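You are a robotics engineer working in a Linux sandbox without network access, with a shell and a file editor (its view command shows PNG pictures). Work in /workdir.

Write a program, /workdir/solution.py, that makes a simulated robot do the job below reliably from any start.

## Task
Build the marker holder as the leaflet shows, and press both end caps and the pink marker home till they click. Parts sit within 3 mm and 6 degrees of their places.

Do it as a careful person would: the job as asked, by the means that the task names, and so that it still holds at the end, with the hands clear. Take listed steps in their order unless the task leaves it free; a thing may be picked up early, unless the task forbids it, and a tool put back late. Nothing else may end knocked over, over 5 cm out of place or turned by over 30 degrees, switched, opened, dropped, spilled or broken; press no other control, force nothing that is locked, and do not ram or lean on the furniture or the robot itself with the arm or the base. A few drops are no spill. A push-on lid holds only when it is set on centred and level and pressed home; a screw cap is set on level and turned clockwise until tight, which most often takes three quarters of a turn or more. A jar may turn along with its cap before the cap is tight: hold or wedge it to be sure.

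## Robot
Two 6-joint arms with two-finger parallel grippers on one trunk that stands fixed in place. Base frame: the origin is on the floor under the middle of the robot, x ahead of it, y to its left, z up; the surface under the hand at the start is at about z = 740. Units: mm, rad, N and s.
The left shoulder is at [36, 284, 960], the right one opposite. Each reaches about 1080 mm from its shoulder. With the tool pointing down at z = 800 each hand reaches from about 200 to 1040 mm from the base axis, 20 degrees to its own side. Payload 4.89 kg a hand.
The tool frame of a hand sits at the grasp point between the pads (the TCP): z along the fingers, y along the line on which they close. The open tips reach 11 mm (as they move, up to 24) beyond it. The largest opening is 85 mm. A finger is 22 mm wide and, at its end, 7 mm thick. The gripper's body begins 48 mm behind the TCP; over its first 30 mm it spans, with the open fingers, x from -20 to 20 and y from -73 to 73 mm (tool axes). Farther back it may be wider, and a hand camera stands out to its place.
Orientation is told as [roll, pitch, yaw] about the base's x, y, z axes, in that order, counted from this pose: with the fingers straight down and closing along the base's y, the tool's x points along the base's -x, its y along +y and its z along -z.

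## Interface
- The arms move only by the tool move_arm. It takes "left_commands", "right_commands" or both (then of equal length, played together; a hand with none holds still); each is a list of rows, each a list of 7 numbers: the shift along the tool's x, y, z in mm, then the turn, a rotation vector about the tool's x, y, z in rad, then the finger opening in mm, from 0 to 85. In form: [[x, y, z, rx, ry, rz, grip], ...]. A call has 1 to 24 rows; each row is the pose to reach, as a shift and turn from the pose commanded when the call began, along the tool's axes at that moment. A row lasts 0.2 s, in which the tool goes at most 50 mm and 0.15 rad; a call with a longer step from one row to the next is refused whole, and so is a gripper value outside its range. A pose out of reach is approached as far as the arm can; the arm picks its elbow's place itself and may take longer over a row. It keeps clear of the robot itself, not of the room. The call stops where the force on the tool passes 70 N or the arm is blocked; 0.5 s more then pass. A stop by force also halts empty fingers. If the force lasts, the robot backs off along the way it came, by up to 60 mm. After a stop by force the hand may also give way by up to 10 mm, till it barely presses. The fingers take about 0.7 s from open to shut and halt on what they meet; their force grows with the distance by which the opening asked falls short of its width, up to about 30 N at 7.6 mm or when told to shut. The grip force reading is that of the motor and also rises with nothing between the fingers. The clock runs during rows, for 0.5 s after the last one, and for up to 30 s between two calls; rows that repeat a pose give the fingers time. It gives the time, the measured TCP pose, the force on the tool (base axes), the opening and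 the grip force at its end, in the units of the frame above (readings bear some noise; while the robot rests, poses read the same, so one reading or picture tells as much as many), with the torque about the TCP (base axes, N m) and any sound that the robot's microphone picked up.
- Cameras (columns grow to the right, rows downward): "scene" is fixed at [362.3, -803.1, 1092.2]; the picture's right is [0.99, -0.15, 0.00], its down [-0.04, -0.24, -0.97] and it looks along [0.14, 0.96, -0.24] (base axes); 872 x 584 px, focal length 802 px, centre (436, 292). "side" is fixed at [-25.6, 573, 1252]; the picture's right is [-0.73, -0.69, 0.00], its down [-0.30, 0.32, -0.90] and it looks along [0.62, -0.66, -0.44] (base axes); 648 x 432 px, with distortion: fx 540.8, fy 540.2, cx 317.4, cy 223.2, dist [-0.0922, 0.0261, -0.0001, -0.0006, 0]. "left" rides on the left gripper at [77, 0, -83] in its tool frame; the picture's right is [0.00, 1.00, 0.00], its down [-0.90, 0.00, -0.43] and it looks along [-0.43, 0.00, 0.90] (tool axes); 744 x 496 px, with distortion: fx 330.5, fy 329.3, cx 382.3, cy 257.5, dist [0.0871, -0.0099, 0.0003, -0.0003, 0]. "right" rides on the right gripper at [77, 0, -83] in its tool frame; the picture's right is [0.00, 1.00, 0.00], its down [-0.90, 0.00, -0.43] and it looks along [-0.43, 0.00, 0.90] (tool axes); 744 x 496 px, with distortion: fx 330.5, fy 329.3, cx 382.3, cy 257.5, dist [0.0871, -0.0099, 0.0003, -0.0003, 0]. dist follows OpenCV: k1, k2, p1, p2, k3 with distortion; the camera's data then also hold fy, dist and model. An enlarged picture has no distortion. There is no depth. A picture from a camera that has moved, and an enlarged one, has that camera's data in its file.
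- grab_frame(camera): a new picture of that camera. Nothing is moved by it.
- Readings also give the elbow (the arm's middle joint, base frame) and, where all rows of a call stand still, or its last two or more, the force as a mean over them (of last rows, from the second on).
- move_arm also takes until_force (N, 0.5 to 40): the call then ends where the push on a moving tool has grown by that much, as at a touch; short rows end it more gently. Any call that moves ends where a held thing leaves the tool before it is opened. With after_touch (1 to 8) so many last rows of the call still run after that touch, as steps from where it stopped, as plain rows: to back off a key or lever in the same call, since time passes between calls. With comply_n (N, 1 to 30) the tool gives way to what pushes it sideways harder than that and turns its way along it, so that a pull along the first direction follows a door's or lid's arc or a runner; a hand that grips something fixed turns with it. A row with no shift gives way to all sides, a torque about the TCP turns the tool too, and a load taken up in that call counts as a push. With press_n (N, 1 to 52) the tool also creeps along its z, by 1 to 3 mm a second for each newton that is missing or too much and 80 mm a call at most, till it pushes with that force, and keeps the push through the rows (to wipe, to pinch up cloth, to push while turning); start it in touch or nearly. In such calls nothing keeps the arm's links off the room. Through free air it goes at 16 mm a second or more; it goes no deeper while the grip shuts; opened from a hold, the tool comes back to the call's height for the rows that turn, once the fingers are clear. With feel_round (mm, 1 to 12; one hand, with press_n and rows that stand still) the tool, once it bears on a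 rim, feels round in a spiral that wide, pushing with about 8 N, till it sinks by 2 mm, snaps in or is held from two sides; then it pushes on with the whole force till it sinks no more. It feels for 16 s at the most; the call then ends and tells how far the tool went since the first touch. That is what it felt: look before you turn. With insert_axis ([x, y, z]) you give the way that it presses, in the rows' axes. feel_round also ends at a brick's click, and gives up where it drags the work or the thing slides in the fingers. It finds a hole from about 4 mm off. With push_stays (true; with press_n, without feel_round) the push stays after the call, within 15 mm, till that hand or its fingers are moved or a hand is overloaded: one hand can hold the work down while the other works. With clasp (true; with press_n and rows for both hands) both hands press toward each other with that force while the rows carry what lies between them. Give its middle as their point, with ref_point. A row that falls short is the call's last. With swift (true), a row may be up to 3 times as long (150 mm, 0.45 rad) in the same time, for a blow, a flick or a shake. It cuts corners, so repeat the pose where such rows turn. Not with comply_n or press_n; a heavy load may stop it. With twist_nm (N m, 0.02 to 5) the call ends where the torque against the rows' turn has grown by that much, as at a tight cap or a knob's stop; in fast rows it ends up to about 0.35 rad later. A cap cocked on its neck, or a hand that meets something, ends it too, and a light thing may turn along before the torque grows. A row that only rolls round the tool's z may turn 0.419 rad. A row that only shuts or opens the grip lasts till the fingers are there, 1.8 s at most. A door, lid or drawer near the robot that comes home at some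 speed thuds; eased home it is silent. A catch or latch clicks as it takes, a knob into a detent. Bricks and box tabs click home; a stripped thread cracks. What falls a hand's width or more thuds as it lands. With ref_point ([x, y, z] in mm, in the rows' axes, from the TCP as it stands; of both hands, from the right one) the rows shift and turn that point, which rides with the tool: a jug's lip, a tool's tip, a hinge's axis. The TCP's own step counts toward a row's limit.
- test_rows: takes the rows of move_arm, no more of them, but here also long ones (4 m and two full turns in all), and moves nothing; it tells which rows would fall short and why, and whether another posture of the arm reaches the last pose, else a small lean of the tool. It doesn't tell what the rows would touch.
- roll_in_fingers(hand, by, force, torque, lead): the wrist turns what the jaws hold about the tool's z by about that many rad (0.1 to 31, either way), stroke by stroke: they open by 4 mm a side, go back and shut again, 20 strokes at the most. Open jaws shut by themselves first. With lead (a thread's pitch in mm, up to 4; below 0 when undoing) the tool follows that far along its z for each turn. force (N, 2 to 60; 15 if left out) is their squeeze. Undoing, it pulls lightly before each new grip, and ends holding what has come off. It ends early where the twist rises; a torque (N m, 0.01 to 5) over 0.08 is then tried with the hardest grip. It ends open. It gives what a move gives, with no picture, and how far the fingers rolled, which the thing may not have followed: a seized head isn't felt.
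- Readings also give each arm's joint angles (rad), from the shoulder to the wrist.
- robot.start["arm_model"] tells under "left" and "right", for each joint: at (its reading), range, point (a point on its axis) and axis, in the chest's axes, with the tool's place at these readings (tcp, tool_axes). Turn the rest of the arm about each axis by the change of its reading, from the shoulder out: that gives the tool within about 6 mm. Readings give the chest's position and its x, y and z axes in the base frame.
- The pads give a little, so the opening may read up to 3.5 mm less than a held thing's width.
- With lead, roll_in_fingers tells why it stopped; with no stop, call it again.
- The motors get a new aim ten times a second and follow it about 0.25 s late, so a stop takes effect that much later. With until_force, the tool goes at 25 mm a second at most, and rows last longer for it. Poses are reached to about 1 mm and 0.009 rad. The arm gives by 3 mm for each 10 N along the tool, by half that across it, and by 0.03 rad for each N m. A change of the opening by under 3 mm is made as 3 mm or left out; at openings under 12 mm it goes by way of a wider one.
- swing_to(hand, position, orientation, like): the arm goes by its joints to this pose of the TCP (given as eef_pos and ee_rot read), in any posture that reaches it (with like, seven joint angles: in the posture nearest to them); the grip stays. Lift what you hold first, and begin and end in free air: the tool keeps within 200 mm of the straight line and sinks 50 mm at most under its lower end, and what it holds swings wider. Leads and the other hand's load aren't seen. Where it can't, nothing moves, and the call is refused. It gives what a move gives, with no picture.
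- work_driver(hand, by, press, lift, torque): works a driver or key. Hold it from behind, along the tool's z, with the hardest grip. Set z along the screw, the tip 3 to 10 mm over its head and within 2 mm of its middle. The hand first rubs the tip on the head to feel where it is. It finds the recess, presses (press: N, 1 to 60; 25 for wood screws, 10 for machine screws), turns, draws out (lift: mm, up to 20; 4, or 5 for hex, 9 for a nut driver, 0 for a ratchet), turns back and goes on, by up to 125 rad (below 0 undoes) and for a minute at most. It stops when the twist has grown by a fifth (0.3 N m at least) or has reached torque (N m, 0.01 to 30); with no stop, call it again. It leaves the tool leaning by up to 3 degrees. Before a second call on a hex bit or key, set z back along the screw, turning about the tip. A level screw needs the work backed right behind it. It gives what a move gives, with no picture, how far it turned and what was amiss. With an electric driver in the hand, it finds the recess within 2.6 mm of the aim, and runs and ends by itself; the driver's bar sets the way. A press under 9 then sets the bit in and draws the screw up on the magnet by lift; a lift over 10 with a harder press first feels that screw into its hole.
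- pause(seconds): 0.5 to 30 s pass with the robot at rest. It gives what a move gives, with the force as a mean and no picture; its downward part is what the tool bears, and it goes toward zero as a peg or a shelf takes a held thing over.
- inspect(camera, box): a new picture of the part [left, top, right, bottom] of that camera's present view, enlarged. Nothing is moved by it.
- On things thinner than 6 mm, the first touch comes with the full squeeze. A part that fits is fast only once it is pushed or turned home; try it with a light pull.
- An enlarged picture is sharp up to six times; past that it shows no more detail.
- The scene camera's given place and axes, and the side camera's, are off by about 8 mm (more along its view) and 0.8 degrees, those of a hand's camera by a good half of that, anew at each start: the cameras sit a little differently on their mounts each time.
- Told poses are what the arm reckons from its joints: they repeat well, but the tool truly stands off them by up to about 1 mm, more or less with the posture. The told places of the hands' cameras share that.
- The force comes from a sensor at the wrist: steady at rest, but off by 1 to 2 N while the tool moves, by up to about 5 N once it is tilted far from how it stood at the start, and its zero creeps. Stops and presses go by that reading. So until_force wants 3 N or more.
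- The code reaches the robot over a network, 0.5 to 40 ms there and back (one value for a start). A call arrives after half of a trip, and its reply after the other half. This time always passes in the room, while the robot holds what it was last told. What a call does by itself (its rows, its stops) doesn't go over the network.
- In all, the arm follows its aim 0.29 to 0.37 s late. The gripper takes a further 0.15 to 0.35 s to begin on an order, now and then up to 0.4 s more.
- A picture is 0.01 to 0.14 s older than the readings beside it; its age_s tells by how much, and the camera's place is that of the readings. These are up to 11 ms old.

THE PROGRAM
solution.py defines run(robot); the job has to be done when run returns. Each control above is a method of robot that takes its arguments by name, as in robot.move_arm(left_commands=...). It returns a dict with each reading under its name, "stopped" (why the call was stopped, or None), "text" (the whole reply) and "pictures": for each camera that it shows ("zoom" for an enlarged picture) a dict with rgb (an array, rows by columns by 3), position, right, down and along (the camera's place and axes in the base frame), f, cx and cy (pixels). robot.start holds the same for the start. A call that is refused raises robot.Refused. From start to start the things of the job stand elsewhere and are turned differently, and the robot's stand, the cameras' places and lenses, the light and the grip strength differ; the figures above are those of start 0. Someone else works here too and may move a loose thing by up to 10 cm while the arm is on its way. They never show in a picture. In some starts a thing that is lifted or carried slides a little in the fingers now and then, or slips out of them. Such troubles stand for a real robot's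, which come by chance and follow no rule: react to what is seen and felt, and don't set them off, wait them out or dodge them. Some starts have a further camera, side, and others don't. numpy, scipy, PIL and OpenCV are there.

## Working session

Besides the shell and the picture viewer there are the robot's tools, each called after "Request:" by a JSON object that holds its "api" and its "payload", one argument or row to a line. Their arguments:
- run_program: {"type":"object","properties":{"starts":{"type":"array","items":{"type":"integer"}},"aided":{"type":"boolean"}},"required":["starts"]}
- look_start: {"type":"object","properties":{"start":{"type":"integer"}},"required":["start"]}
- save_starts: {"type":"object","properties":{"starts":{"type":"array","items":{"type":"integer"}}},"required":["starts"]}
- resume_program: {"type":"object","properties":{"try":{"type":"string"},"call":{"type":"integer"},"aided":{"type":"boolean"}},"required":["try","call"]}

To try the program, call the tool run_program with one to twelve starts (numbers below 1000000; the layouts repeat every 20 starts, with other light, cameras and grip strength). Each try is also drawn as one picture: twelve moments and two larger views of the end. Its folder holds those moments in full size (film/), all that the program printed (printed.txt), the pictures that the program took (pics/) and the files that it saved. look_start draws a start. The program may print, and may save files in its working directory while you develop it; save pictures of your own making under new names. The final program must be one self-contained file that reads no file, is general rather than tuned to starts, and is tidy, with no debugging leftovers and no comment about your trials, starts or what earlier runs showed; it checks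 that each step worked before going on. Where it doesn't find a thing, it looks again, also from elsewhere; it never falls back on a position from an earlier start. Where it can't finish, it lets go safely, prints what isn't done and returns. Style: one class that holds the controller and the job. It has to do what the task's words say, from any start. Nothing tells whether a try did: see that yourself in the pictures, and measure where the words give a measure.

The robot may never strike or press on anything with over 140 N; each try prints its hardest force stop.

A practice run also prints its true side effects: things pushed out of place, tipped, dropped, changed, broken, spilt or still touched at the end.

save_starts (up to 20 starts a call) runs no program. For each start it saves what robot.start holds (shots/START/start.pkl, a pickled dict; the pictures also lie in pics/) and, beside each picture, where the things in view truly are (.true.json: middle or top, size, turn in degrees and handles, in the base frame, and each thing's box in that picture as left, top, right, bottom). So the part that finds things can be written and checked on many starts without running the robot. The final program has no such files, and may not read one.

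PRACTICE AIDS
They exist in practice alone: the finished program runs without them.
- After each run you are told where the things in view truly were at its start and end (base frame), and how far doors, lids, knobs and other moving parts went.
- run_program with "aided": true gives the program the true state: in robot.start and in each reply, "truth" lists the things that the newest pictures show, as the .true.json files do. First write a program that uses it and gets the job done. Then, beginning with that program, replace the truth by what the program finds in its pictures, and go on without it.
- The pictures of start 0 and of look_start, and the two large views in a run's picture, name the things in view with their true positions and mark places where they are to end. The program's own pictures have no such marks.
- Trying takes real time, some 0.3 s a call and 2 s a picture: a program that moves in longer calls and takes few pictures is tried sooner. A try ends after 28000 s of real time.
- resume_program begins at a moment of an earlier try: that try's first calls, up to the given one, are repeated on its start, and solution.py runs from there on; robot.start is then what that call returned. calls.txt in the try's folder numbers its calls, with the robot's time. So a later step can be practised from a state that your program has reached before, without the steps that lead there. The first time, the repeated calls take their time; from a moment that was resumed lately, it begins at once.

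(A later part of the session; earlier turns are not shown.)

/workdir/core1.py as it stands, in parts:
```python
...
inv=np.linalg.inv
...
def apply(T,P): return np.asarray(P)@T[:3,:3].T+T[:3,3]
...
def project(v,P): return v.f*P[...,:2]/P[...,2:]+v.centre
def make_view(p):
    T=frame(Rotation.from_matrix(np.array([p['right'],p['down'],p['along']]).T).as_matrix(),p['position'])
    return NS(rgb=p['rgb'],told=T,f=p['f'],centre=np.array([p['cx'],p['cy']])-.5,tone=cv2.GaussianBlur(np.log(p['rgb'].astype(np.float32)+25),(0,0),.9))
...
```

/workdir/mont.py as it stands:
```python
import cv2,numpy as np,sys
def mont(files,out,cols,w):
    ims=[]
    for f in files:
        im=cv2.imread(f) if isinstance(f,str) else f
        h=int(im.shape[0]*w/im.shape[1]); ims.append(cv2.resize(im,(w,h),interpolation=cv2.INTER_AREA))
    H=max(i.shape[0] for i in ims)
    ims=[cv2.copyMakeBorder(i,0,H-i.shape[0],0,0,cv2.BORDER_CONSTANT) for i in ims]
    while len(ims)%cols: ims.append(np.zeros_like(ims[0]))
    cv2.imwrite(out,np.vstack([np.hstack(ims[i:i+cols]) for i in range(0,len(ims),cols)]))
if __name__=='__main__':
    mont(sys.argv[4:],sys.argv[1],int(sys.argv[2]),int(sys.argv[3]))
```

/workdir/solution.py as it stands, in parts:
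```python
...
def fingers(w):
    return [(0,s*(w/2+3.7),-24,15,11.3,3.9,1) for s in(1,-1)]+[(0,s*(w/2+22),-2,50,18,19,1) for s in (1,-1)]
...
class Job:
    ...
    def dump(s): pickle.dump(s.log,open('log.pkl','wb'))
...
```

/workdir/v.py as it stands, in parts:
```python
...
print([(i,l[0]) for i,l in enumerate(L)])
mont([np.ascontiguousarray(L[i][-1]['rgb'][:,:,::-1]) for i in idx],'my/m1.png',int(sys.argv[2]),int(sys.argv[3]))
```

Request:
{"api": "save_starts", "payload": {
  "starts": [20,21,22,23,24,25,26,27,28,29,30,31,32,33,34,35,36,37,38,39]
}}

```text
shots/20: start.pkl, pics/000_scene.true.json, pics/000_right.true.json, pics/000_left.true.json, pics/000_side.true.json
shots/21: start.pkl, pics/000_scene.true.json, pics/000_right.true.json, pics/000_left.true.json, pics/000_side.true.json
shots/22: start.pkl, pics/000_scene.true.json, pics/000_right.true.json, pics/000_left.true.json, pics/000_side.true.json
shots/23: start.pkl, pics/000_scene.true.json, pics/000_right.true.json, pics/000_left.true.json, pics/000_side.true.json
shots/24: start.pkl, pics/000_scene.true.json, pics/000_right.true.json, pics/000_left.true.json, pics/000_side.true.json
shots/25: start.pkl, pics/000_scene.true.json, pics/000_right.true.json, pics/000_left.true.json, pics/000_side.true.json
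shots/26: start.pkl, pics/000_scene.true.json, pics/000_right.true.json, pics/000_left.true.json, pics/000_side.true.json
shots/27: start.pkl, pics/000_scene.true.json, pics/000_right.true.json, pics/000_left.true.json, pics/000_side.true.json
shots/28: start.pkl, pics/000_scene.true.json, pics/000_right.true.json, pics/000_left.true.json, pics/000_side.true.json
shots/29: start.pkl, pics/000_scene.true.json, pics/000_right.true.json, pics/000_left.true.json, pics/000_side.true.json
shots/30: start.pkl, pics/000_scene.true.json, pics/000_right.true.json, pics/000_left.true.json, pics/000_side.true.json
shots/31: start.pkl, pics/000_scene.true.json, pics/000_right.true.json, pics/000_left.true.json, pics/000_side.true.json
shots/32: start.pkl, pics/000_scene.true.json, pics/000_right.true.json, pics/000_left.true.json, pics/000_side.true.json
shots/33: start.pkl, pics/000_scene.true.json, pics/000_right.true.json, pics/000_left.true.json, pics/000_side.true.json
shots/34: start.pkl, pics/000_scene.true.json, pics/000_right.true.json, pics/000_left.true.json, pics/000_side.true.json
shots/35: start.pkl, pics/000_scene.true.json, pics/000_right.true.json, pics/000_left.true.json, pics/000_side.true.json
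shots/36: start.pkl, pics/000_scene.true.json, pics/000_right.true.json, pics/000_left.true.json, pics/000_side.true.json
shots/37: start.pkl, pics/000_scene.true.json, pics/000_right.true.json, pics/000_left.true.json, pics/000_side.true.json
shots/38: start.pkl, pics/000_scene.true.json, pics/000_right.true.json, pics/000_left.true.json, pics/000_side.true.json
shots/39: start.pkl, pics/000_scene.true.json, pics/000_right.true.json, pics/000_left.true.json, pics/000_side.true.json
```

```bash
cd /workdir; cat > t.py <<'E'
from core1 import *
from mont import mont
ims=[]
for k,(T,p) in enumerate(pickle.load(open('runs/009_start0/hand.pkl','rb'))):
    v=make_view(p); a,b=np.meshgrid(np.arange(-130,130,.5),np.arange(-230,40,.5))
    Q=np.stack([a*(k==2),a*(k<2),b],-1); u=project(v,apply(inv(v.told)@T,Q)).astype(np.float32)
    im=cv2.remap((255*(v.rgb[:,:,::-1]/255)**.6).astype(np.uint8),u,None,1)
    for x in range(-120,130,20): cv2.line(im,(2*(x+130),0),(2*(x+130),540),(0,255,0) if x else (0,0,255),1); cv2.putText(im,str(x),(2*(x+130)-12,535),0,.35,(255,0,0))
    for z in range(-220,40,20): cv2.line(im,(0,2*(z+230)),(520,2*(z+230)),(0,255,0) if z else (0,0,255),1); cv2.putText(im,str(z),(0,2*(z+230)),0,.35,(255,0,0))
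    ims.append(im)
mont(ims,'my/m1.png',3,520)
E
python3 t.py
```

```text
(no output)
```

View /workdir/my/m1.png

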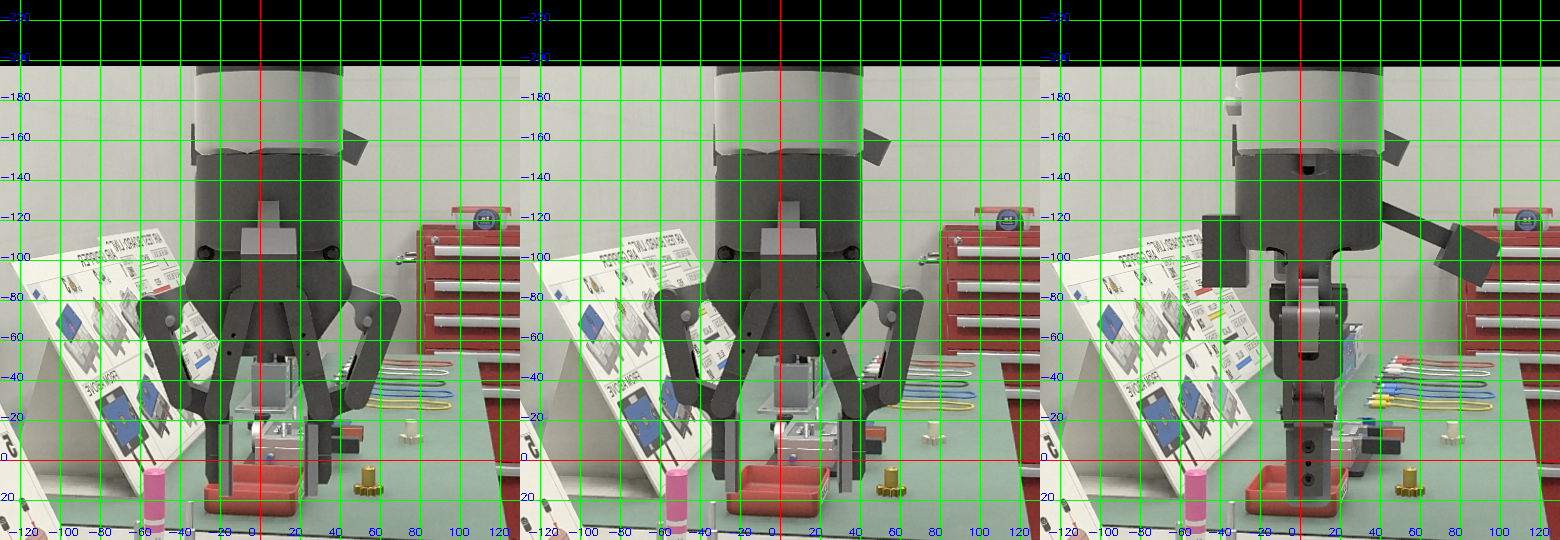

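```bash
cd /workdir
python3 mont.py my/m1.png 4 460 $(for i in 23 24 26 27 29 31 32 34; do echo shots/$i/pics/000_left.png shots/$i/pics/000_right.png; done)
```

```text
(no output)
```

View /workdir/my/m1.png

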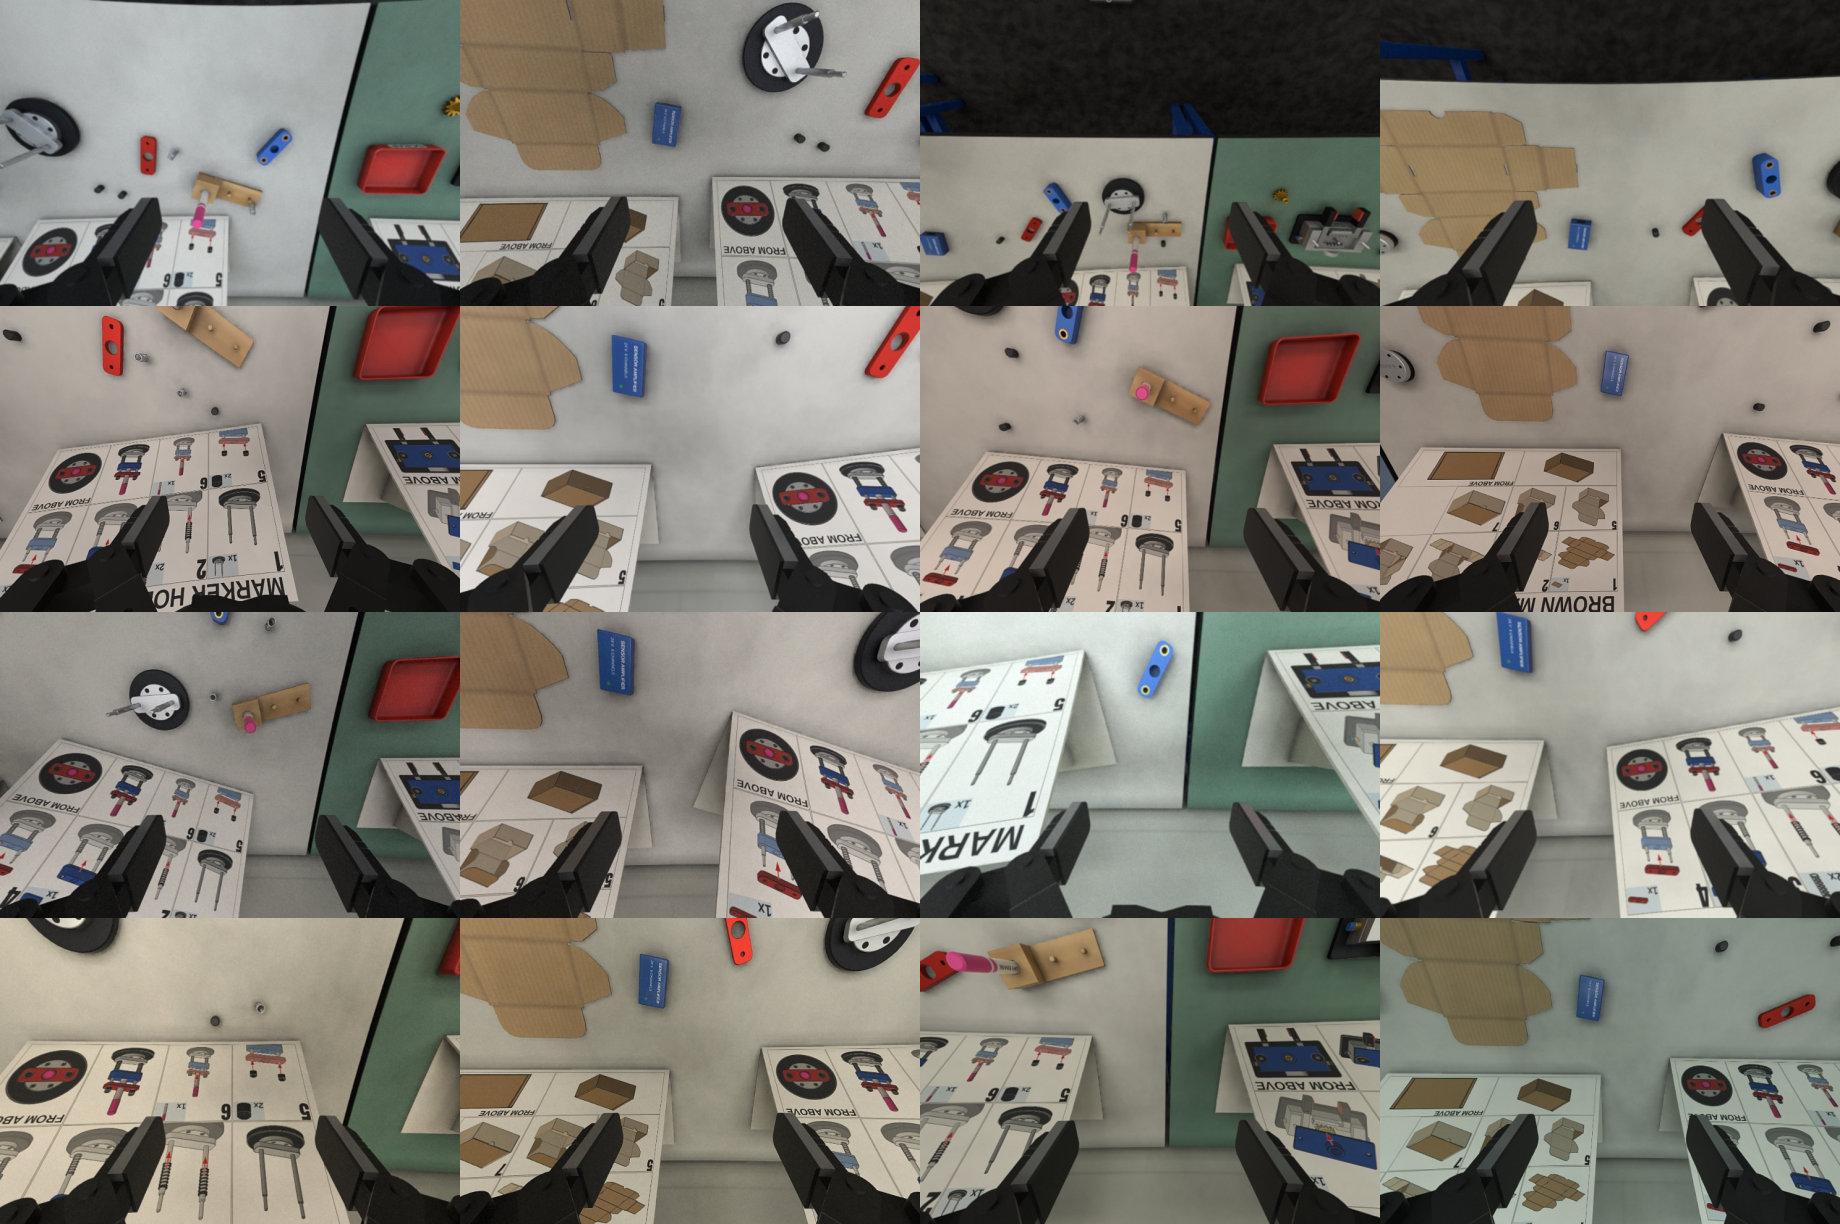

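```bash
cd /workdir; mkdir -p src; cat > src/a_geometry.py <<'E'
"""Builds the marker holder: two springs, the carriage, the bridge, two end caps and the marker.

Things are found in the hand cameras' pictures and measured by fitting edge models to enlarged views.
Poses are 4 x 4 matrices in mm; a part's own frame has its origin at the middle of its foot, z up.
"""
from types import SimpleNamespace

import cv2
import numpy as np
from numpy.linalg import inv, norm
from scipy.spatial.transform import Rotation

HANDS = {'left': 1, 'right': -1}
DOWN = np.diag([-1., 1., -1.])
TABLE = 740.
TIP = 23.5
ROD = 30.
FULLY_OPEN = 85.


# ---------------------------------------------------------------- poses

def turn(vector):
    return Rotation.from_rotvec(vector).as_matrix()


def rotvec(matrix):
    return Rotation.from_matrix(matrix).as_rotvec()


def frame(rotation=np.eye(3), position=(0, 0, 0)):
    pose = np.eye(4)
    pose[:3, :3], pose[:3, 3] = rotation, position
    return pose


def shift(x=0., y=0., z=0.):
    return frame(position=(x, y, z))


def nudge(six):
    return frame(turn(six[3:6]), six[:3])


def apply(pose, points):
    return np.asarray(points) @ pose[:3, :3].T + pose[:3, 3]


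def upright(position, yaw=0.):
    return frame(turn([0, 0, yaw]), position)


def pointing(position, yaw=0., lean=0.):
    """A tool pose with the fingers down; a lean above zero swings the tips away from the camera's side."""
    return frame(turn([0, 0, yaw]) @ DOWN @ turn([0, -lean, 0]), position)


def heading(pose):
    return np.arctan2(-pose[0, 1], pose[1, 1])


def leaning(tool):
    return np.arctan2(-tool[2, 0], -tool[2, 2])


def at_height(pose, z):
    return shift(z=z - pose[2, 3]) @ pose


def apart(a, b):
    return norm(a[:2, 3] - b[:2, 3])


MOUNT = frame(Rotation.from_matrix([[0, -.9026, -.4305], [1, 0, 0], [0, -.4305, .9026]]).as_matrix(), (77, 0, -82.7))


def stretch(hand, tool):
    """The distance from shoulder to wrist that a tool pose needs; the arm is straight at 817 mm."""
    side = HANDS[hand]
    wrist = tool[:3, 3] - 242 * tool[:3, 2] - [60, 420 * side, 960]
    angle = np.arctan2(wrist[1], wrist[0]) + side * np.arcsin(min(134 / norm(wrist[:2]), 1))
    across = np.array([-np.sin(angle), np.cos(angle), 0])
    link = np.cross(tool[:3, 2], across)
    return norm(wrist + side * 134 * across - 100 * link / norm(link))


# ---------------------------------------------------------------- shapes
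# An edge is rows of point (3), tangent (3), outward normal (3) and the sign of the brightness step outwards.
# A solid is an upright prism: x, y, bottom, top, half length, half width, corner radius.

def rim(x, y, z, a, b=None, r=None, sign=0, step=1.5):
    """The edge of a level circle of radius a, or of a rectangle with half sides a, b and corner radius r."""
    b, r = (a, a) if b is None else (b, r)
    count = 4 * max(6, int(r * np.pi / 2 / step))
    angle = (np.arange(count) + .5) * 2 * np.pi / count
    normals = [np.c_[np.cos(angle), np.sin(angle)]]
    points = [np.sign(normals[0]) * [a - r, b - r] + r * normals[0]]
    for normal, length in (((0, 1), a - r), ((0, -1), a - r), ((1, 0), b - r), ((-1, 0), b - r)):
        along = np.linspace(-length, length, int(2 * length / step))[:, None]
        points.append(np.multiply(normal, (a, b)) + along * normal[::-1])
        normals.append(np.tile(normal, (len(along), 1)))
    points, normals = np.vstack(points) + [x, y], np.vstack(normals)
    one = np.ones(len(points))
    return np.c_[points, z * one, -normals[:, 1], normals[:, 0], 0 * one, normals, 0 * one, sign * one]


def flanks(eye, x, y, bottom, top, r, step=1.5):
    """The two outlines of an upright cylinder as seen from eye."""
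    toward = eye[:2] - [x, y]
    rows = []
    for side in (1, -1):
        angle = np.arctan2(toward[1], toward[0]) + side * np.arccos(r / max(norm(toward), r))
        c, s = np.cos(angle), np.sin(angle)
        rows += [(x + r * c, y + r * s, z, 0, 0, 1, c, s, 0, 0) for z in np.arange(bottom, top, step)]
    return np.array(rows)


def cylinder(x, y, bottom, top, r):
    return x, y, bottom, top, r, r, r


def holder_shape(eye):
    edges = [rim(0, 0, z, 53.95, sign=1, step=3) for z in (.8, 12.6)]
    edges += [rim(0, 0, 23, 31.4, sign=-1, step=3), rim(0, 0, 33.8, 41.9, 13.6, 7.5, sign=-1, step=3)]
    edges += [rim(x, y, 24.3, 4, sign=1) for x in (12.5, -12.5) for y in (21.65, -21.65)]
    solids = [cylinder(0, 0, 0, 12.6, 53.95), cylinder(0, 0, 13, 23, 31.4), (0, 0, 24, 33.8, 41.9, 13.6, 7.5)]
    for x in (ROD, -ROD):
        edges += [flanks(eye, x, 0, 36, 110, 4, step=3), flanks(eye, x, 0, 114, 131, 2.5),
                  rim(x, 0, 111.15, 4), rim(x, 0, 131.2, 2.5), rim(x, 0, 132, 1.6)]
        solids += [cylinder(x, 0, 34, 111.15, 4), cylinder(x, 0, 111, 131.2, 2.5)]
    return np.vstack(edges), solids


def spring_shape(eye):
    edges = [rim(0, 0, z, r, step=1) for z in (1.3, 34.6) for r in (6.15, 4.9)] + [flanks(eye, 0, 0, 1, 35, 6.15)]
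    return np.vstack(edges), [cylinder(0, 0, 1.3, 34.6, 6.15)]


def carriage_shape(eye):
    edges = [rim(0, 0, z, 39.9, 13, 9, step=2) for z in (.4, 23.7)] + [rim(0, 0, 23.9, 8.22)]
    edges += [rim(x, 0, 24, r) for x in (ROD, -ROD) for r in (6.42, 4.35)]
    return np.vstack(edges), [(0, 0, .4, 23.7, 39.9, 13, 9)]


def bridge_shape(eye):
    edges = [rim(0, 0, z, 42, 14, 8, step=2) for z in (.6, 9.4)] + [rim(0, 0, 9.6, 9.62)]
    edges += [rim(x, 0, 10, 3.4) for x in (ROD, -ROD)]
    return np.vstack(edges), [(0, 0, .6, 9.4, 42, 14, 8)]


def cap_shape(eye):
    edges = [rim(0, 0, z, r, step=1) for z, r in ((.5, 6.96), (13.6, 6.96), (15, 5.38))]
    return np.vstack(edges + [flanks(eye, 0, 0, 1, 13.5, 6.96)]), [cylinder(0, 0, .5, 13.6, 6.96)]


def marker_shape(eye):
    edges = [rim(0, 0, z, r) for z, r in ((1, 8.17), (65, 8.17), (70.7, 8.17), (77.3, 8.78), (116, 8.78), (118, 6.85))]
    edges += [flanks(eye, 0, 0, 4, 72, 8.17, step=3), flanks(eye, 0, 0, 78, 116, 8.78)]
    return np.vstack(edges), [cylinder(0, 0, 1, 77.3, 8.17), cylinder(0, 0, 77.3, 116, 8.78)]


def part(shape, length, width, height, grip=None, entry=None, seat=None, snaps=False):
    """grip: the fingertips' height over the foot; entry and seat: the foot's height where it meets the holder and ends."""
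    outline = shape(np.array([400., 0, 400]))[0][::2, :3]
    return SimpleNamespace(shape=shape, length=length, width=width, height=height, grip=grip, entry=entry, seat=seat,
                           snaps=snaps, round=length == width and shape is not holder_shape, outline=outline)


PARTS = {
    'holder': part(holder_shape, 108, 108, 132),
    'spring': part(spring_shape, 12.4, 12.4, 36, grip=22, entry=132, seat=34),
    'carriage': part(carriage_shape, 80, 26, 24, grip=7, entry=132, seat=70),
    'bridge': part(bridge_shape, 84, 28, 10, grip=2, entry=132, seat=112),
    'cap': part(cap_shape, 14, 14, 15, grip=3.5, entry=132, seat=122, snaps=True),
    'marker': part(marker_shape, 17.5, 17.5, 118, grip=88, entry=122, seat=75, snaps=True),
}
STEPS = [('spring', ROD), ('spring', -ROD), ('carriage', 0), ('bridge', 0), ('cap', ROD), ('cap', -ROD), ('marker', 0)]


def assembly_shape(steps):
    """The shape of the holder with the parts of these steps in their places."""
    def shape(eye):
        edges, solids = holder_shape(eye)
        for kind, x in steps:
            z = PARTS[kind].seat
            more, bodies = PARTS[kind].shape(eye - [x, 0, z])
            solids += [(s[0] + x, s[1], s[2] + z, s[3] + z, *s[4:]) for s in bodies]
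            if kind != 'spring':
                edges = np.vstack([edges, more[::2] + [x, 0, z, 0, 0, 0, 0, 0, 0, 0]])
        return edges, solids
    return shape


def hand_boxes(opening):
    """Boxes round the gripper in its tool frame, as rows of middle (3) and half size (3)."""
    boxes = [(0, 0, -74, 20, 42, 26), (0, 0, -170, 38, 38, 72), (-40, 0, -102, 14, 20, 20), (68, 0, -101, 30, 15, 18)]
    for side in (1, -1):
        inner = opening / 2
        boxes += [(0, side * (inner + 3.6), 4, 11.2, 3.7, 19), (0, side * (inner + 10), -1, 11.2, 4, 17),
                  (0, side * (inner + 17), -33, 17, 18, 15), (0, side * 48, -62, 19, 22, 20)]
    return np.array(boxes, float)


def gap(boxes, points):
    """How far each point is from the nearest box."""
    outside = np.abs(points[..., None, :] - boxes[:, :3]) - boxes[:, 3:]
    return norm(np.maximum(outside, 0), axis=-1).min(-1)


E
cat > src/b_fit.py <<'E'
# ---------------------------------------------------------------- fitting shapes to pictures

def project(view, points):
    return view.f * points[..., :2] / np.maximum(points[..., 2:], 1) + view.centre


def sample(image, pixels):
    return cv2.remap(image, pixels.astype(np.float32), None, cv2.INTER_LINEAR)


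def inside(view, pixels, border=2):
    return ((pixels > border) & (pixels < np.array(view.rgb.shape[1::-1]) - 1 - border)).all(-1)


def behind_solids(points, eye, solids):
    """Which points the solids hide from eye."""
    hidden = np.zeros(len(points), bool)
    ray = eye - points
    length = norm(ray, axis=1)
    ray /= length[:, None]
    rise = np.where(np.abs(ray[:, 2]) < 1e-3, 1e-3, ray[:, 2])
    for x, y, bottom, top, a, b, r in solids:
        ends = np.array([[bottom], [top]]) - points[:, 2]
        near, far = np.maximum((ends / rise).min(0), .7), np.minimum((ends / rise).max(0), length)
        closest = -((points[:, :2] - [x, y]) * ray[:, :2]).sum(1) / np.maximum((ray[:, :2] ** 2).sum(1), 1e-6)
        span = (a + 1) / np.maximum(norm(ray[:, :2], axis=1), 1e-3)
        near, far = np.maximum(near, closest - span), np.minimum(far, closest + span)
        along = near + (far - near) * np.linspace(0, 1, 15)[:, None]
        q = np.abs(points[:, :2] + along[..., None] * ray[:, :2] - [x, y]) - [a - r, b - r]
        depth = r - norm(np.maximum(q, 0), axis=-1) - np.minimum(q.max(-1), 0)
        hidden |= (near < far) & (depth.max(0) > .15)
    return hidden


def behind_boxes(points, eye, boxes):
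    ray = (points - eye)[:, None] + 1e-9
    low, high = (boxes[:, :3] - boxes[:, 3:] - eye) / ray, (boxes[:, :3] + boxes[:, 3:] - eye) / ray
    near, far = np.minimum(low, high).max(-1), np.maximum(low, high).min(-1)
    return ((near < far) & (near > .1) & (near < .995)).any(1)


def visible_edges(view, shape, pose):
    """The edges of a shape, at this pose in the camera's frame, that neither it nor the hand hides."""
    eye = inv(pose)[:3, 3]
    edges, solids = shape(eye)
    edges = edges[~behind_solids(edges[:, :3], eye, solids)]
    return edges[~behind_boxes(apply(view.mount @ pose, edges[:, :3]), view.mount[:3, 3], view.boxes)]


def edge_pixels(view, pose, edges):
    """Pixels, outward normals in the picture and pixels per mm of these edges."""
    points = apply(pose, edges[:, :3])
    pixels = project(view, points)
    tangent = project(view, apply(pose, edges[:, :3] + .1 * edges[:, 3:6])) - pixels
    outward = project(view, apply(pose, edges[:, :3] + .1 * edges[:, 6:9])) - pixels
    normal = tangent[:, ::-1] * [1, -1] / (norm(tangent, axis=1)[:, None] + 1e-9)
    return pixels, normal * np.where((outward * normal).sum(1) < 0, -1, 1)[:, None], view.f / points[:, 2]


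def match_edges(view, pose, edges, reach):
    """Looks up to reach mm to both sides of each edge point for the picture's edge."""
    pixels, normal, scale = edge_pixels(view, pose, edges)
    reach = max(reach, 2.5 / np.median(scale))
    steps = np.linspace(-reach, reach, 2 * int(np.clip(1.5 * reach * np.median(scale), 4, 60)) + 1)
    line = pixels[:, None] + normal[:, None] * (steps * scale[:, None])[..., None]
    change = sample(view.tone, line + 1.2 * normal[:, None]) - sample(view.tone, line - 1.2 * normal[:, None])
    strength = np.sqrt((change ** 2).mean(2)) * (change.sum(2) * edges[:, 9:] >= 0)
    peaks = strength[:, 1:-1] * (strength[:, 1:-1] >= strength[:, :-2]) * (strength[:, 1:-1] > strength[:, 2:])
    row, best = np.arange(len(edges)), (peaks * np.exp(-.7 * (steps[1:-1] / reach) ** 2)).argmax(1) + 1
    before, peak, after = (strength[row, best + k] for k in (-1, 0, 1))
    fraction = np.clip(.5 * (before - after) / np.minimum(before - 2 * peak + after, -1e-9), -1, 1)
    found = pixels + normal * ((steps[best] + fraction * (steps[1] - steps[0])) * scale)[:, None]
    weight = np.clip((peaks[row, best - 1] - .025) / .1, 0, 1)
    seen = inside(view, pixels)
    return SimpleNamespace(points=edges[seen, :3], pixels=found[seen], normal=normal[seen], scale=scale[seen],
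                           weight=(weight * inside(view, line).all(1))[seen])


def fit(views, shape, place, prior, sigma, start=None, reaches=(2, 1.2, .7, .5)):
    """Finds the parameters x for which the shape at place(x, index) lies on the edges of each view.

    Gives x and, for each view, the share of the shape's visible edges that were found there.
    """
    prior, sigma = np.array(prior, float), np.array(sigma, float)
    x, unit = np.array(prior if start is None else start, float), np.eye(len(prior))
    for reach in reaches:
        visible = [visible_edges(view, shape, place(x, i)) for i, view in enumerate(views)]
        if min(map(len, visible)) < 8:
            return x, np.zeros(len(views))
        matches = [match_edges(view, place(x, i), visible[i], reach) for i, view in enumerate(views)]

        def misfit(x):
            return np.concatenate([((project(view, apply(place(x, i), m.points)) - m.pixels) * m.normal).sum(1) / m.scale
                                   for i, (view, m) in enumerate(zip(views, matches))])

        error, trust = misfit(x), np.concatenate([m.weight for m in matches])
        slope = np.array([(misfit(x + 1e-3 * sigma * axis) - error) * 1e3 for axis in unit])
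        step = np.zeros(len(x))
        for _ in range(6):
            weighted = slope * 4 * trust / (1 + ((error + step @ slope) / max(reach / 4, .12)) ** 2)
            step = -np.linalg.solve(weighted @ slope.T + unit, weighted @ error + (x - prior) / sigma)
        x = x + step * sigma
    hits = np.split(trust * (np.abs(error + step @ slope) < .3), np.cumsum([len(m.weight) for m in matches])[:-1])
    return x, np.array([hit.sum() / max(len(hit), .6 * len(edges)) for hit, edges in zip(hits, visible)])


def best_start(view, shape, poses, offsets):
    """Tries the shape at each pose with each offset, all in the camera's frame. Gives (score, pose, offset) indices."""
    ranked = []
    for index, pose in enumerate(poses):
        edges = visible_edges(view, shape, pose)
        if len(edges) < 8:
            continue
        edges = edges[::1 + len(edges) // 160]
        _, normal, scale = edge_pixels(view, pose, edges)
        spread = normal * max(.7 * np.median(scale), 1.2)
        pixels = project(view, apply(pose, edges[:, :3]) + offsets[:, None])
        change = sample(view.tone, pixels + spread) - sample(view.tone, pixels - spread)
        strength = np.sqrt((change ** 2).mean(2)) * (change.sum(2) * edges[:, 9] >= 0) * inside(view, pixels, 8)
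        score = np.minimum(strength, .3).mean(1)
        ranked.append((score.max(), index, score.argmax()))
    return sorted(ranked, reverse=True)


def grid(reach, step=1.):
    steps = np.arange(-reach, reach + step / 2, step)
    return np.stack(np.meshgrid(steps, steps), -1).reshape(-1, 2)


def locate(view, shape, guess, reach, turns=(0.,), depth=.3):
    """Fits a resting shape within reach mm of guess, trying it turned by each of turns. Gives its pose and the match."""
    to_camera = inv(view.camera)

    def pose(x):
        return frame(turn([0, 0, x[3]]) @ guess[:3, :3], guess[:3, 3] + x[:3])

    offsets = grid(reach, max(1., reach / 14))
    ranked = best_start(view, shape, [to_camera @ pose([0, 0, 0, a]) for a in turns], offsets @ to_camera[:3, :2].T)
    best = guess, 0.
    for _, which, where in ranked[:2]:
        x, match = fit([view], shape, lambda x, _: to_camera @ pose(x), [*offsets[where], 0, turns[which]],
                       [3, 3, depth, .1 if len(turns) > 1 else 1e-5])
        best = max(best, (pose(x), match[0]), key=lambda result: result[1])
    return best


E
cat > src/d_job.py <<'E'
# ---------------------------------------------------------------- the job

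class MarkerHolderJob:
    """The controller and the job. A RuntimeError means that an attempt has to be given up."""

    def __init__(self, robot):
        self.robot = robot
        self.state = dict(robot.start)
        self.optics = {hand: robot.start['pictures'][hand] for hand in HANDS}
        self.opening = dict.fromkeys(HANDS, FULLY_OPEN)
        self.bias = {hand: np.zeros(3) for hand in HANDS}
        self.lens = {}
        self.active = None
        self.held = None
        self.sounds = ''
        self.things = []
        self.panels = []
        self.fixtures = np.zeros((0, 3))
        self.done = []

    # ---- moving

    def tool(self, hand):
        rotation = Rotation.from_euler('xyz', self.state[hand + '_ee_rot']).as_matrix() @ DOWN
        return frame(rotation, self.state[hand + '_eef_pos'] + self.bias[hand])

    def rows(self, hand, origin, poses):
        steps = [inv(origin) @ pose for pose in poses]
        return [[*map(float, s[:3, 3]), *map(float, rotvec(s[:3, :3])), float(self.opening[hand])] for s in steps]

    def move(self, hand, *goals, step=35., rest=1, **options):
        """Goes straight from goal to goal. Gives the reason why it was stopped, or None."""
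        origin = last = self.tool(hand)
        path = []
        for goal in goals:
            way, spin = goal[:3, 3] - last[:3, 3], rotvec(last[:3, :3].T @ goal[:3, :3])
            count = int(max(1, np.ceil(norm(way) / step - .2), np.ceil(norm(spin) / .12)))
            path += [frame(last[:3, :3] @ turn(spin * k / count), last[:3, 3] + way * k / count)
                     for k in range(1, count + 1)]
            last = goal
        path += [last] * rest
        for first in range(0, len(path), 24):
            poses = path[first:first + 24]
            reply = self.robot.move_arm(**{hand + '_commands': self.rows(hand, origin, poses)}, **options)
            self.state.update(reply)
            self.sounds += ' '.join(line for line in reply['text'].splitlines() if line.startswith('heard'))
            if reply['stopped']:
                return reply['stopped']
            origin = poses[-1]
        return None

    def raise_by(self, hand, height, **options):
        return self.move(hand, shift(z=height) @ self.tool(hand), **options)

    def grip(self, hand, opening):
        self.opening[hand] = min(opening, FULLY_OPEN)
        self.move(hand, self.tool(hand), rest=2)
        return self.state[hand + '_gripper_width']

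    def settle(self, hand, position):
        """The arm's aim moves in whole millimetres: creeps to the step that is nearest to position."""
        for _ in range(6):
            error = position - self.tool(hand)[:3, 3]
            creep = np.where(np.abs(error) > 1.4, error, .5 * np.sign(error) * (np.abs(error) > [.6, .6, .9]))
            if not creep.any():
                break
            self.move(hand, shift(*creep) @ self.tool(hand))

    def in_reach(self, hand, poses):
        if max(stretch(hand, pose) for pose in poses) > 812:
            return False
        start = self.tool(hand)
        middle = pointing((start[:3, 3] + poses[0][:3, 3]) / 2, (heading(start) + heading(poses[0])) / 2)
        rows = self.rows(hand, start, [middle, *poses])
        try:
            text = self.robot.test_rows(**{hand + '_commands': rows})['text']
        except self.robot.Refused:
            return True
        short = text.partition('fall short: row')[2].partition('(')[0]
        return short.strip() in ('', '1')

    # ---- keeping clear

    @property
    def holder(self):
        return next(thing for thing in self.things if thing.kind == 'holder')

    def obstacles(self, *but):
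        """Points on everything that stands on the table."""
        clouds = [self.fixtures] + [panel.points for panel in self.panels]
        clouds += [apply(t.pose, PARTS[t.kind].outline) for t in self.things if not any(t is b for b in but)]
        clouds += [apply(self.holder.pose @ shift(x, 0, PARTS[kind].seat), PARTS[kind].outline) for kind, x in self.done]
        return np.vstack(clouds)

    def clearance(self, tool, opening, points, load=None):
        boxes = hand_boxes(opening)
        if load is not None:
            outline = apply(load.grasp, PARTS[load.kind].outline)
            boxes = np.vstack([boxes, np.r_[(outline.max(0) + outline.min(0)) / 2, np.ptp(outline, axis=0) / 2]])
        local = apply(inv(tool), points)
        local = local[(np.abs(local - [20, 0, -60]) < [150, 140, 230]).all(1)]
        return gap(boxes, local).min(initial=50.)

    def route(self, hand, goal):
        """The lowest way up, across and down to goal that keeps clear of everything."""
        start, points = self.tool(hand), self.obstacles(self.held)
        floor = max(start[2, 3], goal[2, 3])
        inward = np.array([60, 420 * HANDS[hand], 0]) - (start[:3, 3] + goal[:3, 3]) / 2 * [1, 1, 0]
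        best = -1, None
        for rise in (0, 30, 60, 100, 150, 210, 280):
            for detour in (0, 80, 160):
                way = [pointing(at_height(start, floor + rise)[:3, 3] * (1 - k) + at_height(goal, floor + rise)[:3, 3] * k
                                + detour * (1 - abs(2 * k - 1)) * inward / norm(inward),
                                heading(start) * (1 - k) + heading(goal) * k, leaning(start) * (1 - k) + leaning(goal) * k)
                       for k in np.linspace(0, 1, 25)]
                if max(stretch(hand, pose) for pose in way) > 814:
                    continue
                room = min(self.clearance(pose, self.opening[hand], points, self.held) for pose in way[1:-1])
                ends = min(self.clearance(pose, self.opening[hand], points, self.held) for pose in way[::24])
                if room > best[0]:
                    best = room, [way[0], way[12], way[24], goal]
                if room >= min(25, max(ends - 2, 14)):
                    return [way[0], way[12], way[24], goal]
        if best[0] < 5:
            raise RuntimeError('there is no clear way for the %s hand' % hand)
        return best[1]

    def travel(self, hand, goal):
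        way = self.route(hand, goal)
        way = [pose for pose, before in zip(way, [self.tool(hand)] + way)
               if pose is goal or norm(pose[:3] - before[:3]) > 1 or norm(pose[:3, :3] - before[:3, :3]) > .1]
        stopped = self.move(hand, *way)
        if stopped or norm(self.tool(hand)[:3, 3] - goal[:3, 3]) > 8:
            raise RuntimeError('the %s hand did not get through: %s' % (hand, stopped))

    def park(self, hand):
        self.travel(hand, pointing((380, 520 * HANDS[hand], TABLE + 340)))

    def engage(self, hand):
        """Makes this the working hand, with the other one out of its way."""
        if self.active != hand:
            self.park(next(other for other in HANDS if other != hand))
            self.active = hand

    # ---- looking

    def view(self, hand, picture, rgb):
        axes = Rotation.from_matrix(np.transpose([picture[name] for name in ('right', 'down', 'along')])).as_matrix()
        told, lens = frame(axes, picture['position']), self.lens.get(hand, np.eye(4))
        tool = told @ inv(MOUNT)
        self.bias[hand] = tool[:3, 3] - self.state[hand + '_eef_pos']
        return SimpleNamespace(rgb=rgb, tone=cv2.GaussianBlur(np.log(rgb.astype(np.float32) + 25), (0, 0), .9),
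                               f=picture['f'], centre=np.array([picture['cx'], picture['cy']]) - .5,
                               told=told, camera=told @ lens, tool=tool, mount=MOUNT @ lens,
                               boxes=hand_boxes(self.state[hand + '_gripper_width'])[4:])

    def look_at(self, hand, kind, pose, margin=6.):
        """An enlarged view of a thing that is about at pose."""
        optics = self.optics[hand]
        points = apply(inv(self.tool(hand) @ MOUNT @ self.lens.get(hand, np.eye(4))) @ pose, PARTS[kind].outline)
        rays = np.clip(points[:, :2] / np.maximum(points[:, 2:], 20), -1.5, 1.5)
        square = (rays ** 2).sum(1)[:, None]
        pixels = rays * (1 + optics['dist'][0] * square + optics['dist'][1] * square ** 2) * optics['f']
        size = np.array(optics['rgb'].shape[1::-1])
        share = (np.ptp(pixels, axis=0) + 2 * margin * optics['f'] / np.median(points[:, 2])) / size
        half = size / 2 * np.clip(share.max(), .17, 1)
        middle = np.clip((pixels.min(0) + pixels.max(0)) / 2 + [optics['cx'], optics['cy']], half, size - half)
        box = [int(value) for value in (*(middle - half), *(middle + half))]
        picture = self.robot.inspect(camera=hand, box=box)['pictures']['zoom']
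        return self.view(hand, picture, picture['rgb'])

    def shape_of(self, thing):
        return assembly_shape(self.done) if thing.kind == 'holder' else PARTS[thing.kind].shape

    def measure(self, hand, thing, reach=4., depth=.3):
        """Brings a resting thing's pose up to date. Gives the view, or None if the thing isn't there."""
        view = self.look_at(hand, thing.kind, thing.pose, reach + 4)
        turns = (0.,) if PARTS[thing.kind].round else (-.04, 0., .04)
        pose, match = locate(view, self.shape_of(thing), thing.pose, reach, turns, depth)
        self.note('measure', thing.kind, pose[:3, 3], pose[:3, 3] - thing.pose[:3, 3], match, view=view, pose=pose)  # DEV
        if match < .45:
            return None
        thing.pose = pose
        return view

    def viewpoint(self, hand, target, yaw, lean, distance):
        """A free tool pose of this yaw and lean from which the camera sees target at this distance, or None."""
        points, tool = self.obstacles(self.held), pointing((0, 0, 0), yaw, lean)
        rays = sorted(((u, v) for u in (0, .25, -.25, .5, -.5) for v in (-.25, -.1, -.4, .02)),
                      key=lambda ray: np.hypot(ray[0], ray[1] + .25))
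        for limit in (790, 810):
            for ray in rays:
                tool[:3, 3] = target - tool[:3, :3] @ apply(MOUNT, distance * np.r_[ray, 1] / norm(np.r_[ray, 1]))
                if (stretch(hand, tool) < limit and self.clearance(tool, self.opening[hand], points, self.held) > 25
                        and self.in_reach(hand, [tool])):
                    return tool
        return None

    def calibrate(self, hand):
        """Finds how the camera sits on the hand, from views of the holder at several turns and leans."""
        self.grip(hand, FULLY_OPEN)
        shape, views, poses = self.shape_of(self.holder), [], []
        distance = 280 + 60 * (len(self.done) == len(STEPS))
        for yaw, lean, extra in ((0, .3, 0), (-1.1, 0, 0), (0, -.25, 20), (1.1, 0, 0), (0, 0, 70), (-.6, .25, 0), (.6, .25, 0)):
            tool = self.viewpoint(hand, apply(self.holder.pose, [0, 0, 45]), yaw, lean, distance + extra)
            if tool is None or len(views) == 5:
                continue
            self.travel(hand, tool)
            view = self.measure(hand, self.holder, reach=18, depth=4)
            if view is None:
                self.find_again(hand, self.holder)
                raise RuntimeError('the holder is not where it was')
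            views.append(view)
            poses.append(self.holder.pose)
        if len(views) < 3:
            raise RuntimeError('the %s hand cannot see the holder from enough sides' % hand)
        middle = np.mean([pose[:3, 3] for pose in poses], 0)

        def place(x, i):
            return inv(shift(*x[10 + 3 * i:13 + 3 * i]) @ views[i].told @ nudge(x[4:10])) @ upright(x[:3], x[3])

        prior = np.r_[middle[:2], TABLE, heading(poses[-1]), np.zeros(6 + 3 * len(views))]
        start = np.r_[middle, prior[3:10], np.ravel([middle - pose[:3, 3] for pose in poses])]
        sigma = np.r_[10, 10, 1, .05, [4] * 3, [.008] * 3, [.15] * 3 * len(views)]
        for slack in (30, 5, 1):
            start, match = fit(views, shape, place, prior, sigma * np.r_[[1] * 10, [slack] * 3 * len(views)], start,
                               (1.5, .7) if slack > 1 else (1, .6, .5))
        self.note('calibrate', hand, start[:4], start[4:7], start[7:10] * 1000, np.abs(start[10:]).max(), match)  # DEV
        if match.min() < .45 or np.abs(start[10:]).max() > 1:
            raise RuntimeError('the views of the holder disagree')
        self.lens[hand] = nudge(start[4:10])
        self.holder.pose = upright(start[:3], start[3])

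    def in_hand(self, hand):
        """Measures how the held part sits in the fingers. Gives the view, or None if it is gone."""
        thing, spec = self.held, PARTS[self.held.kind]
        if self.state[hand + '_gripper_width'] < spec.width - 4:
            return None
        view = self.look_at(hand, thing.kind, self.tool(hand) @ thing.grasp, 10)
        to_camera, pivot = inv(view.mount), shift(z=TIP - 6)

        def grasp(x):
            return pivot @ nudge(x) @ inv(pivot) @ thing.grasp

        x, match = fit([view], spec.shape, lambda x, _: to_camera @ grasp(x), np.zeros(6), [2, .3, 2, .003, .05, .003],
                       reaches=(5, 4, 3, 2, 1.2, .7, .5))
        self.note('in hand', thing.kind, x[:3], x[3:] * 1000, match, self.state[hand + '_gripper_width'], view=view, pose=view.tool @ grasp(x))  # DEV
        thing.grasp = grasp(x)
        return view

    # ---- planning

    def grasp_pose(self, kind, pose, yaw, lean):
        """The tool pose that holds a part standing at pose."""
        tool = pointing((0, 0, 0), yaw, lean)
        tool[:3, 3] = pose[:3, 3] + [0, 0, PARTS[kind].grip + 11 * abs(np.sin(lean))] - TIP * tool[:3, 2]
        return tool

    def yaws(self, kind, pose):
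        options = np.radians(np.arange(-105, 106, 15)) if PARTS[kind].round else heading(pose) + np.pi * np.arange(-1, 2)
        return [yaw for yaw in options if abs(yaw) < 2]

    def best_yaw(self, hand, kind, pose, lean, points, lift):
        """Ranks the hand's yaws for holding a part at pose and lifting it. Gives (cost, yaw) pairs."""
        ranked = []
        for yaw in self.yaws(kind, pose):
            tool = self.grasp_pose(kind, pose, yaw, lean)
            need = max(stretch(hand, shift(z=z) @ tool) for z in (0, lift))
            room = min(self.clearance(shift(z=z) @ tool, PARTS[kind].width + 20, points) for z in (0, 30, 60))
            if need < 810 and room > 2:
                ranked.append((.3 * abs(yaw) + max(need - 740, 0) / 25 + max(20 - room, 0) ** 2 / 60, yaw))
        return sorted(ranked)

    def plan(self, thing, x):
        """Chooses the hand, its lean and its yaws for taking a part and for fitting it at x."""
        kind, spec = thing.kind, PARTS[thing.kind]
        lowest = max(spec.seat, 46)
        goal = self.holder.pose @ shift(x, 0, lowest)
        around, above = self.obstacles(thing), self.obstacles(thing)
        above = above[(above[:, 2] > goal[2, 3] + spec.grip) & (norm(above[:, :2] - goal[:2, 3], axis=1) > 10)]
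        options = []
        for hand in HANDS:
            for lean in (0, .12, -.12, .24, -.24, .36, -.36):
                takes = self.best_yaw(hand, kind, thing.pose, lean, around, 130)
                fits = self.best_yaw(hand, kind, goal, lean, above, 160 - lowest)
                extra = 8 * abs(lean) + .5 * (hand != self.active) + .7 * (hand not in self.lens)
                options += [(a + b + extra, hand, lean, take, put) for a, take in takes[::2] for b, put in fits[:1]]
                if options and min(options)[0] < 8 * abs(lean):
                    break
        for _, hand, lean, take, put in sorted(options)[:20]:
            tools = [self.grasp_pose(kind, thing.pose, take, lean), self.grasp_pose(kind, goal, put, lean)]
            if all(self.in_reach(hand, [shift(z=100) @ tool, tool]) for tool in tools):
                self.note('plan', kind, hand, lean, take, put, _)  # DEV
                return hand, lean, take, put
        raise RuntimeError('no hand can take the %s to the holder' % kind)

    # ---- the steps

    def pick(self, hand, thing, yaw, lean):
        kind, spec = thing.kind, PARTS[thing.kind]

        def tool():
            nearest = min(self.yaws(kind, thing.pose), key=lambda option: abs(option - yaw))
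            return self.grasp_pose(kind, thing.pose, nearest, lean)

        self.opening[hand] = spec.width + 20
        views = []
        for height, reach in ((130, 14), (45, 5), (0, 3)):
            if height > 100:
                self.travel(hand, shift(z=height) @ tool())
            elif self.move(hand, shift(z=height) @ tool(), step=25 if height else 8, **({} if height else {'until_force': 8})):
                raise RuntimeError('the hand met something on its way to the %s' % kind)
            views.append(self.measure(hand, thing, reach))
            if views[-1] is None:
                self.find_again(hand, thing)
                raise RuntimeError('the %s is not where it was' % kind)
        self.settle(hand, tool()[:3, 3])
        width = self.grip(hand, 0)
        if abs(width - spec.width) > 2.5:
            raise RuntimeError('the fingers did not close on the %s' % kind)
        if spec.round:
            thing.pose = upright(thing.pose[:3, 3], heading(self.tool(hand)))
        thing.grasp = inv(self.tool(hand)) @ thing.pose
        thing.grasp[1, 3] = 0
        self.held = thing
        self.check_held(hand)
        self.check_held(hand, self.raise_by(hand, 40, step=10))

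    def check_held(self, hand, stopped=None):
        view = self.in_hand(hand)
        if view is None:
            raise RuntimeError('the %s has left the fingers (%s)' % (self.held.kind, stopped))
        return view

    def fitting_pose(self, x, height, yaw):
        """The tool pose that holds the held part upright at x on the holder with its foot at height."""
        thing = self.held
        if not PARTS[thing.kind].round:
            yaw = heading(self.holder.pose) + np.pi * np.round((yaw - heading(self.holder.pose)) / np.pi)
        tool = pointing((0, 0, 0), yaw, np.arctan2(-thing.grasp[0, 2], -thing.grasp[2, 2]))
        tool[:3, 3] = apply(self.holder.pose, [x, 0, height]) - tool[:3, :3] @ thing.grasp[:3, 3]
        return tool

    def line_up(self, hand, x, yaw):
        """Brings the held part right over its place, from views of both."""
        spec, points = PARTS[self.held.kind], self.obstacles(self.held)
        above = self.fitting_pose(x, 158, yaw)
        asides = [shift(*above[:2, :2] @ side) @ above for side in ((-45, 0), (-20, 45), (-20, -45), (0, 50), (0, -50))]
        free = [tool for tool in asides
                if stretch(hand, tool) < 805 and self.clearance(tool, self.opening[hand], points, self.held) > 15]
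        self.travel(hand, (free + [above])[0])
        self.check_held(hand)
        if self.measure(hand, self.holder, 6) is None:
            self.find_again(hand, self.holder)
            raise RuntimeError('the holder is not where it was')
        self.move(hand, self.fitting_pose(x, 158, yaw), self.fitting_pose(x, spec.entry + 10, yaw), step=15)
        view = self.check_held(hand)
        foot = apply(self.holder.pose, [x, 0, spec.entry + 2])
        position = foot - view.tool[:3, :3] @ self.held.grasp[:3, 3]
        self.move(hand, frame(self.tool(hand)[:3, :3], position), step=4)
        self.settle(hand, position)
        self.note('lined up', self.tool(hand)[:3, 3] - position, stretch(hand, self.tool(hand)))  # DEV

    def foot_height(self, hand):
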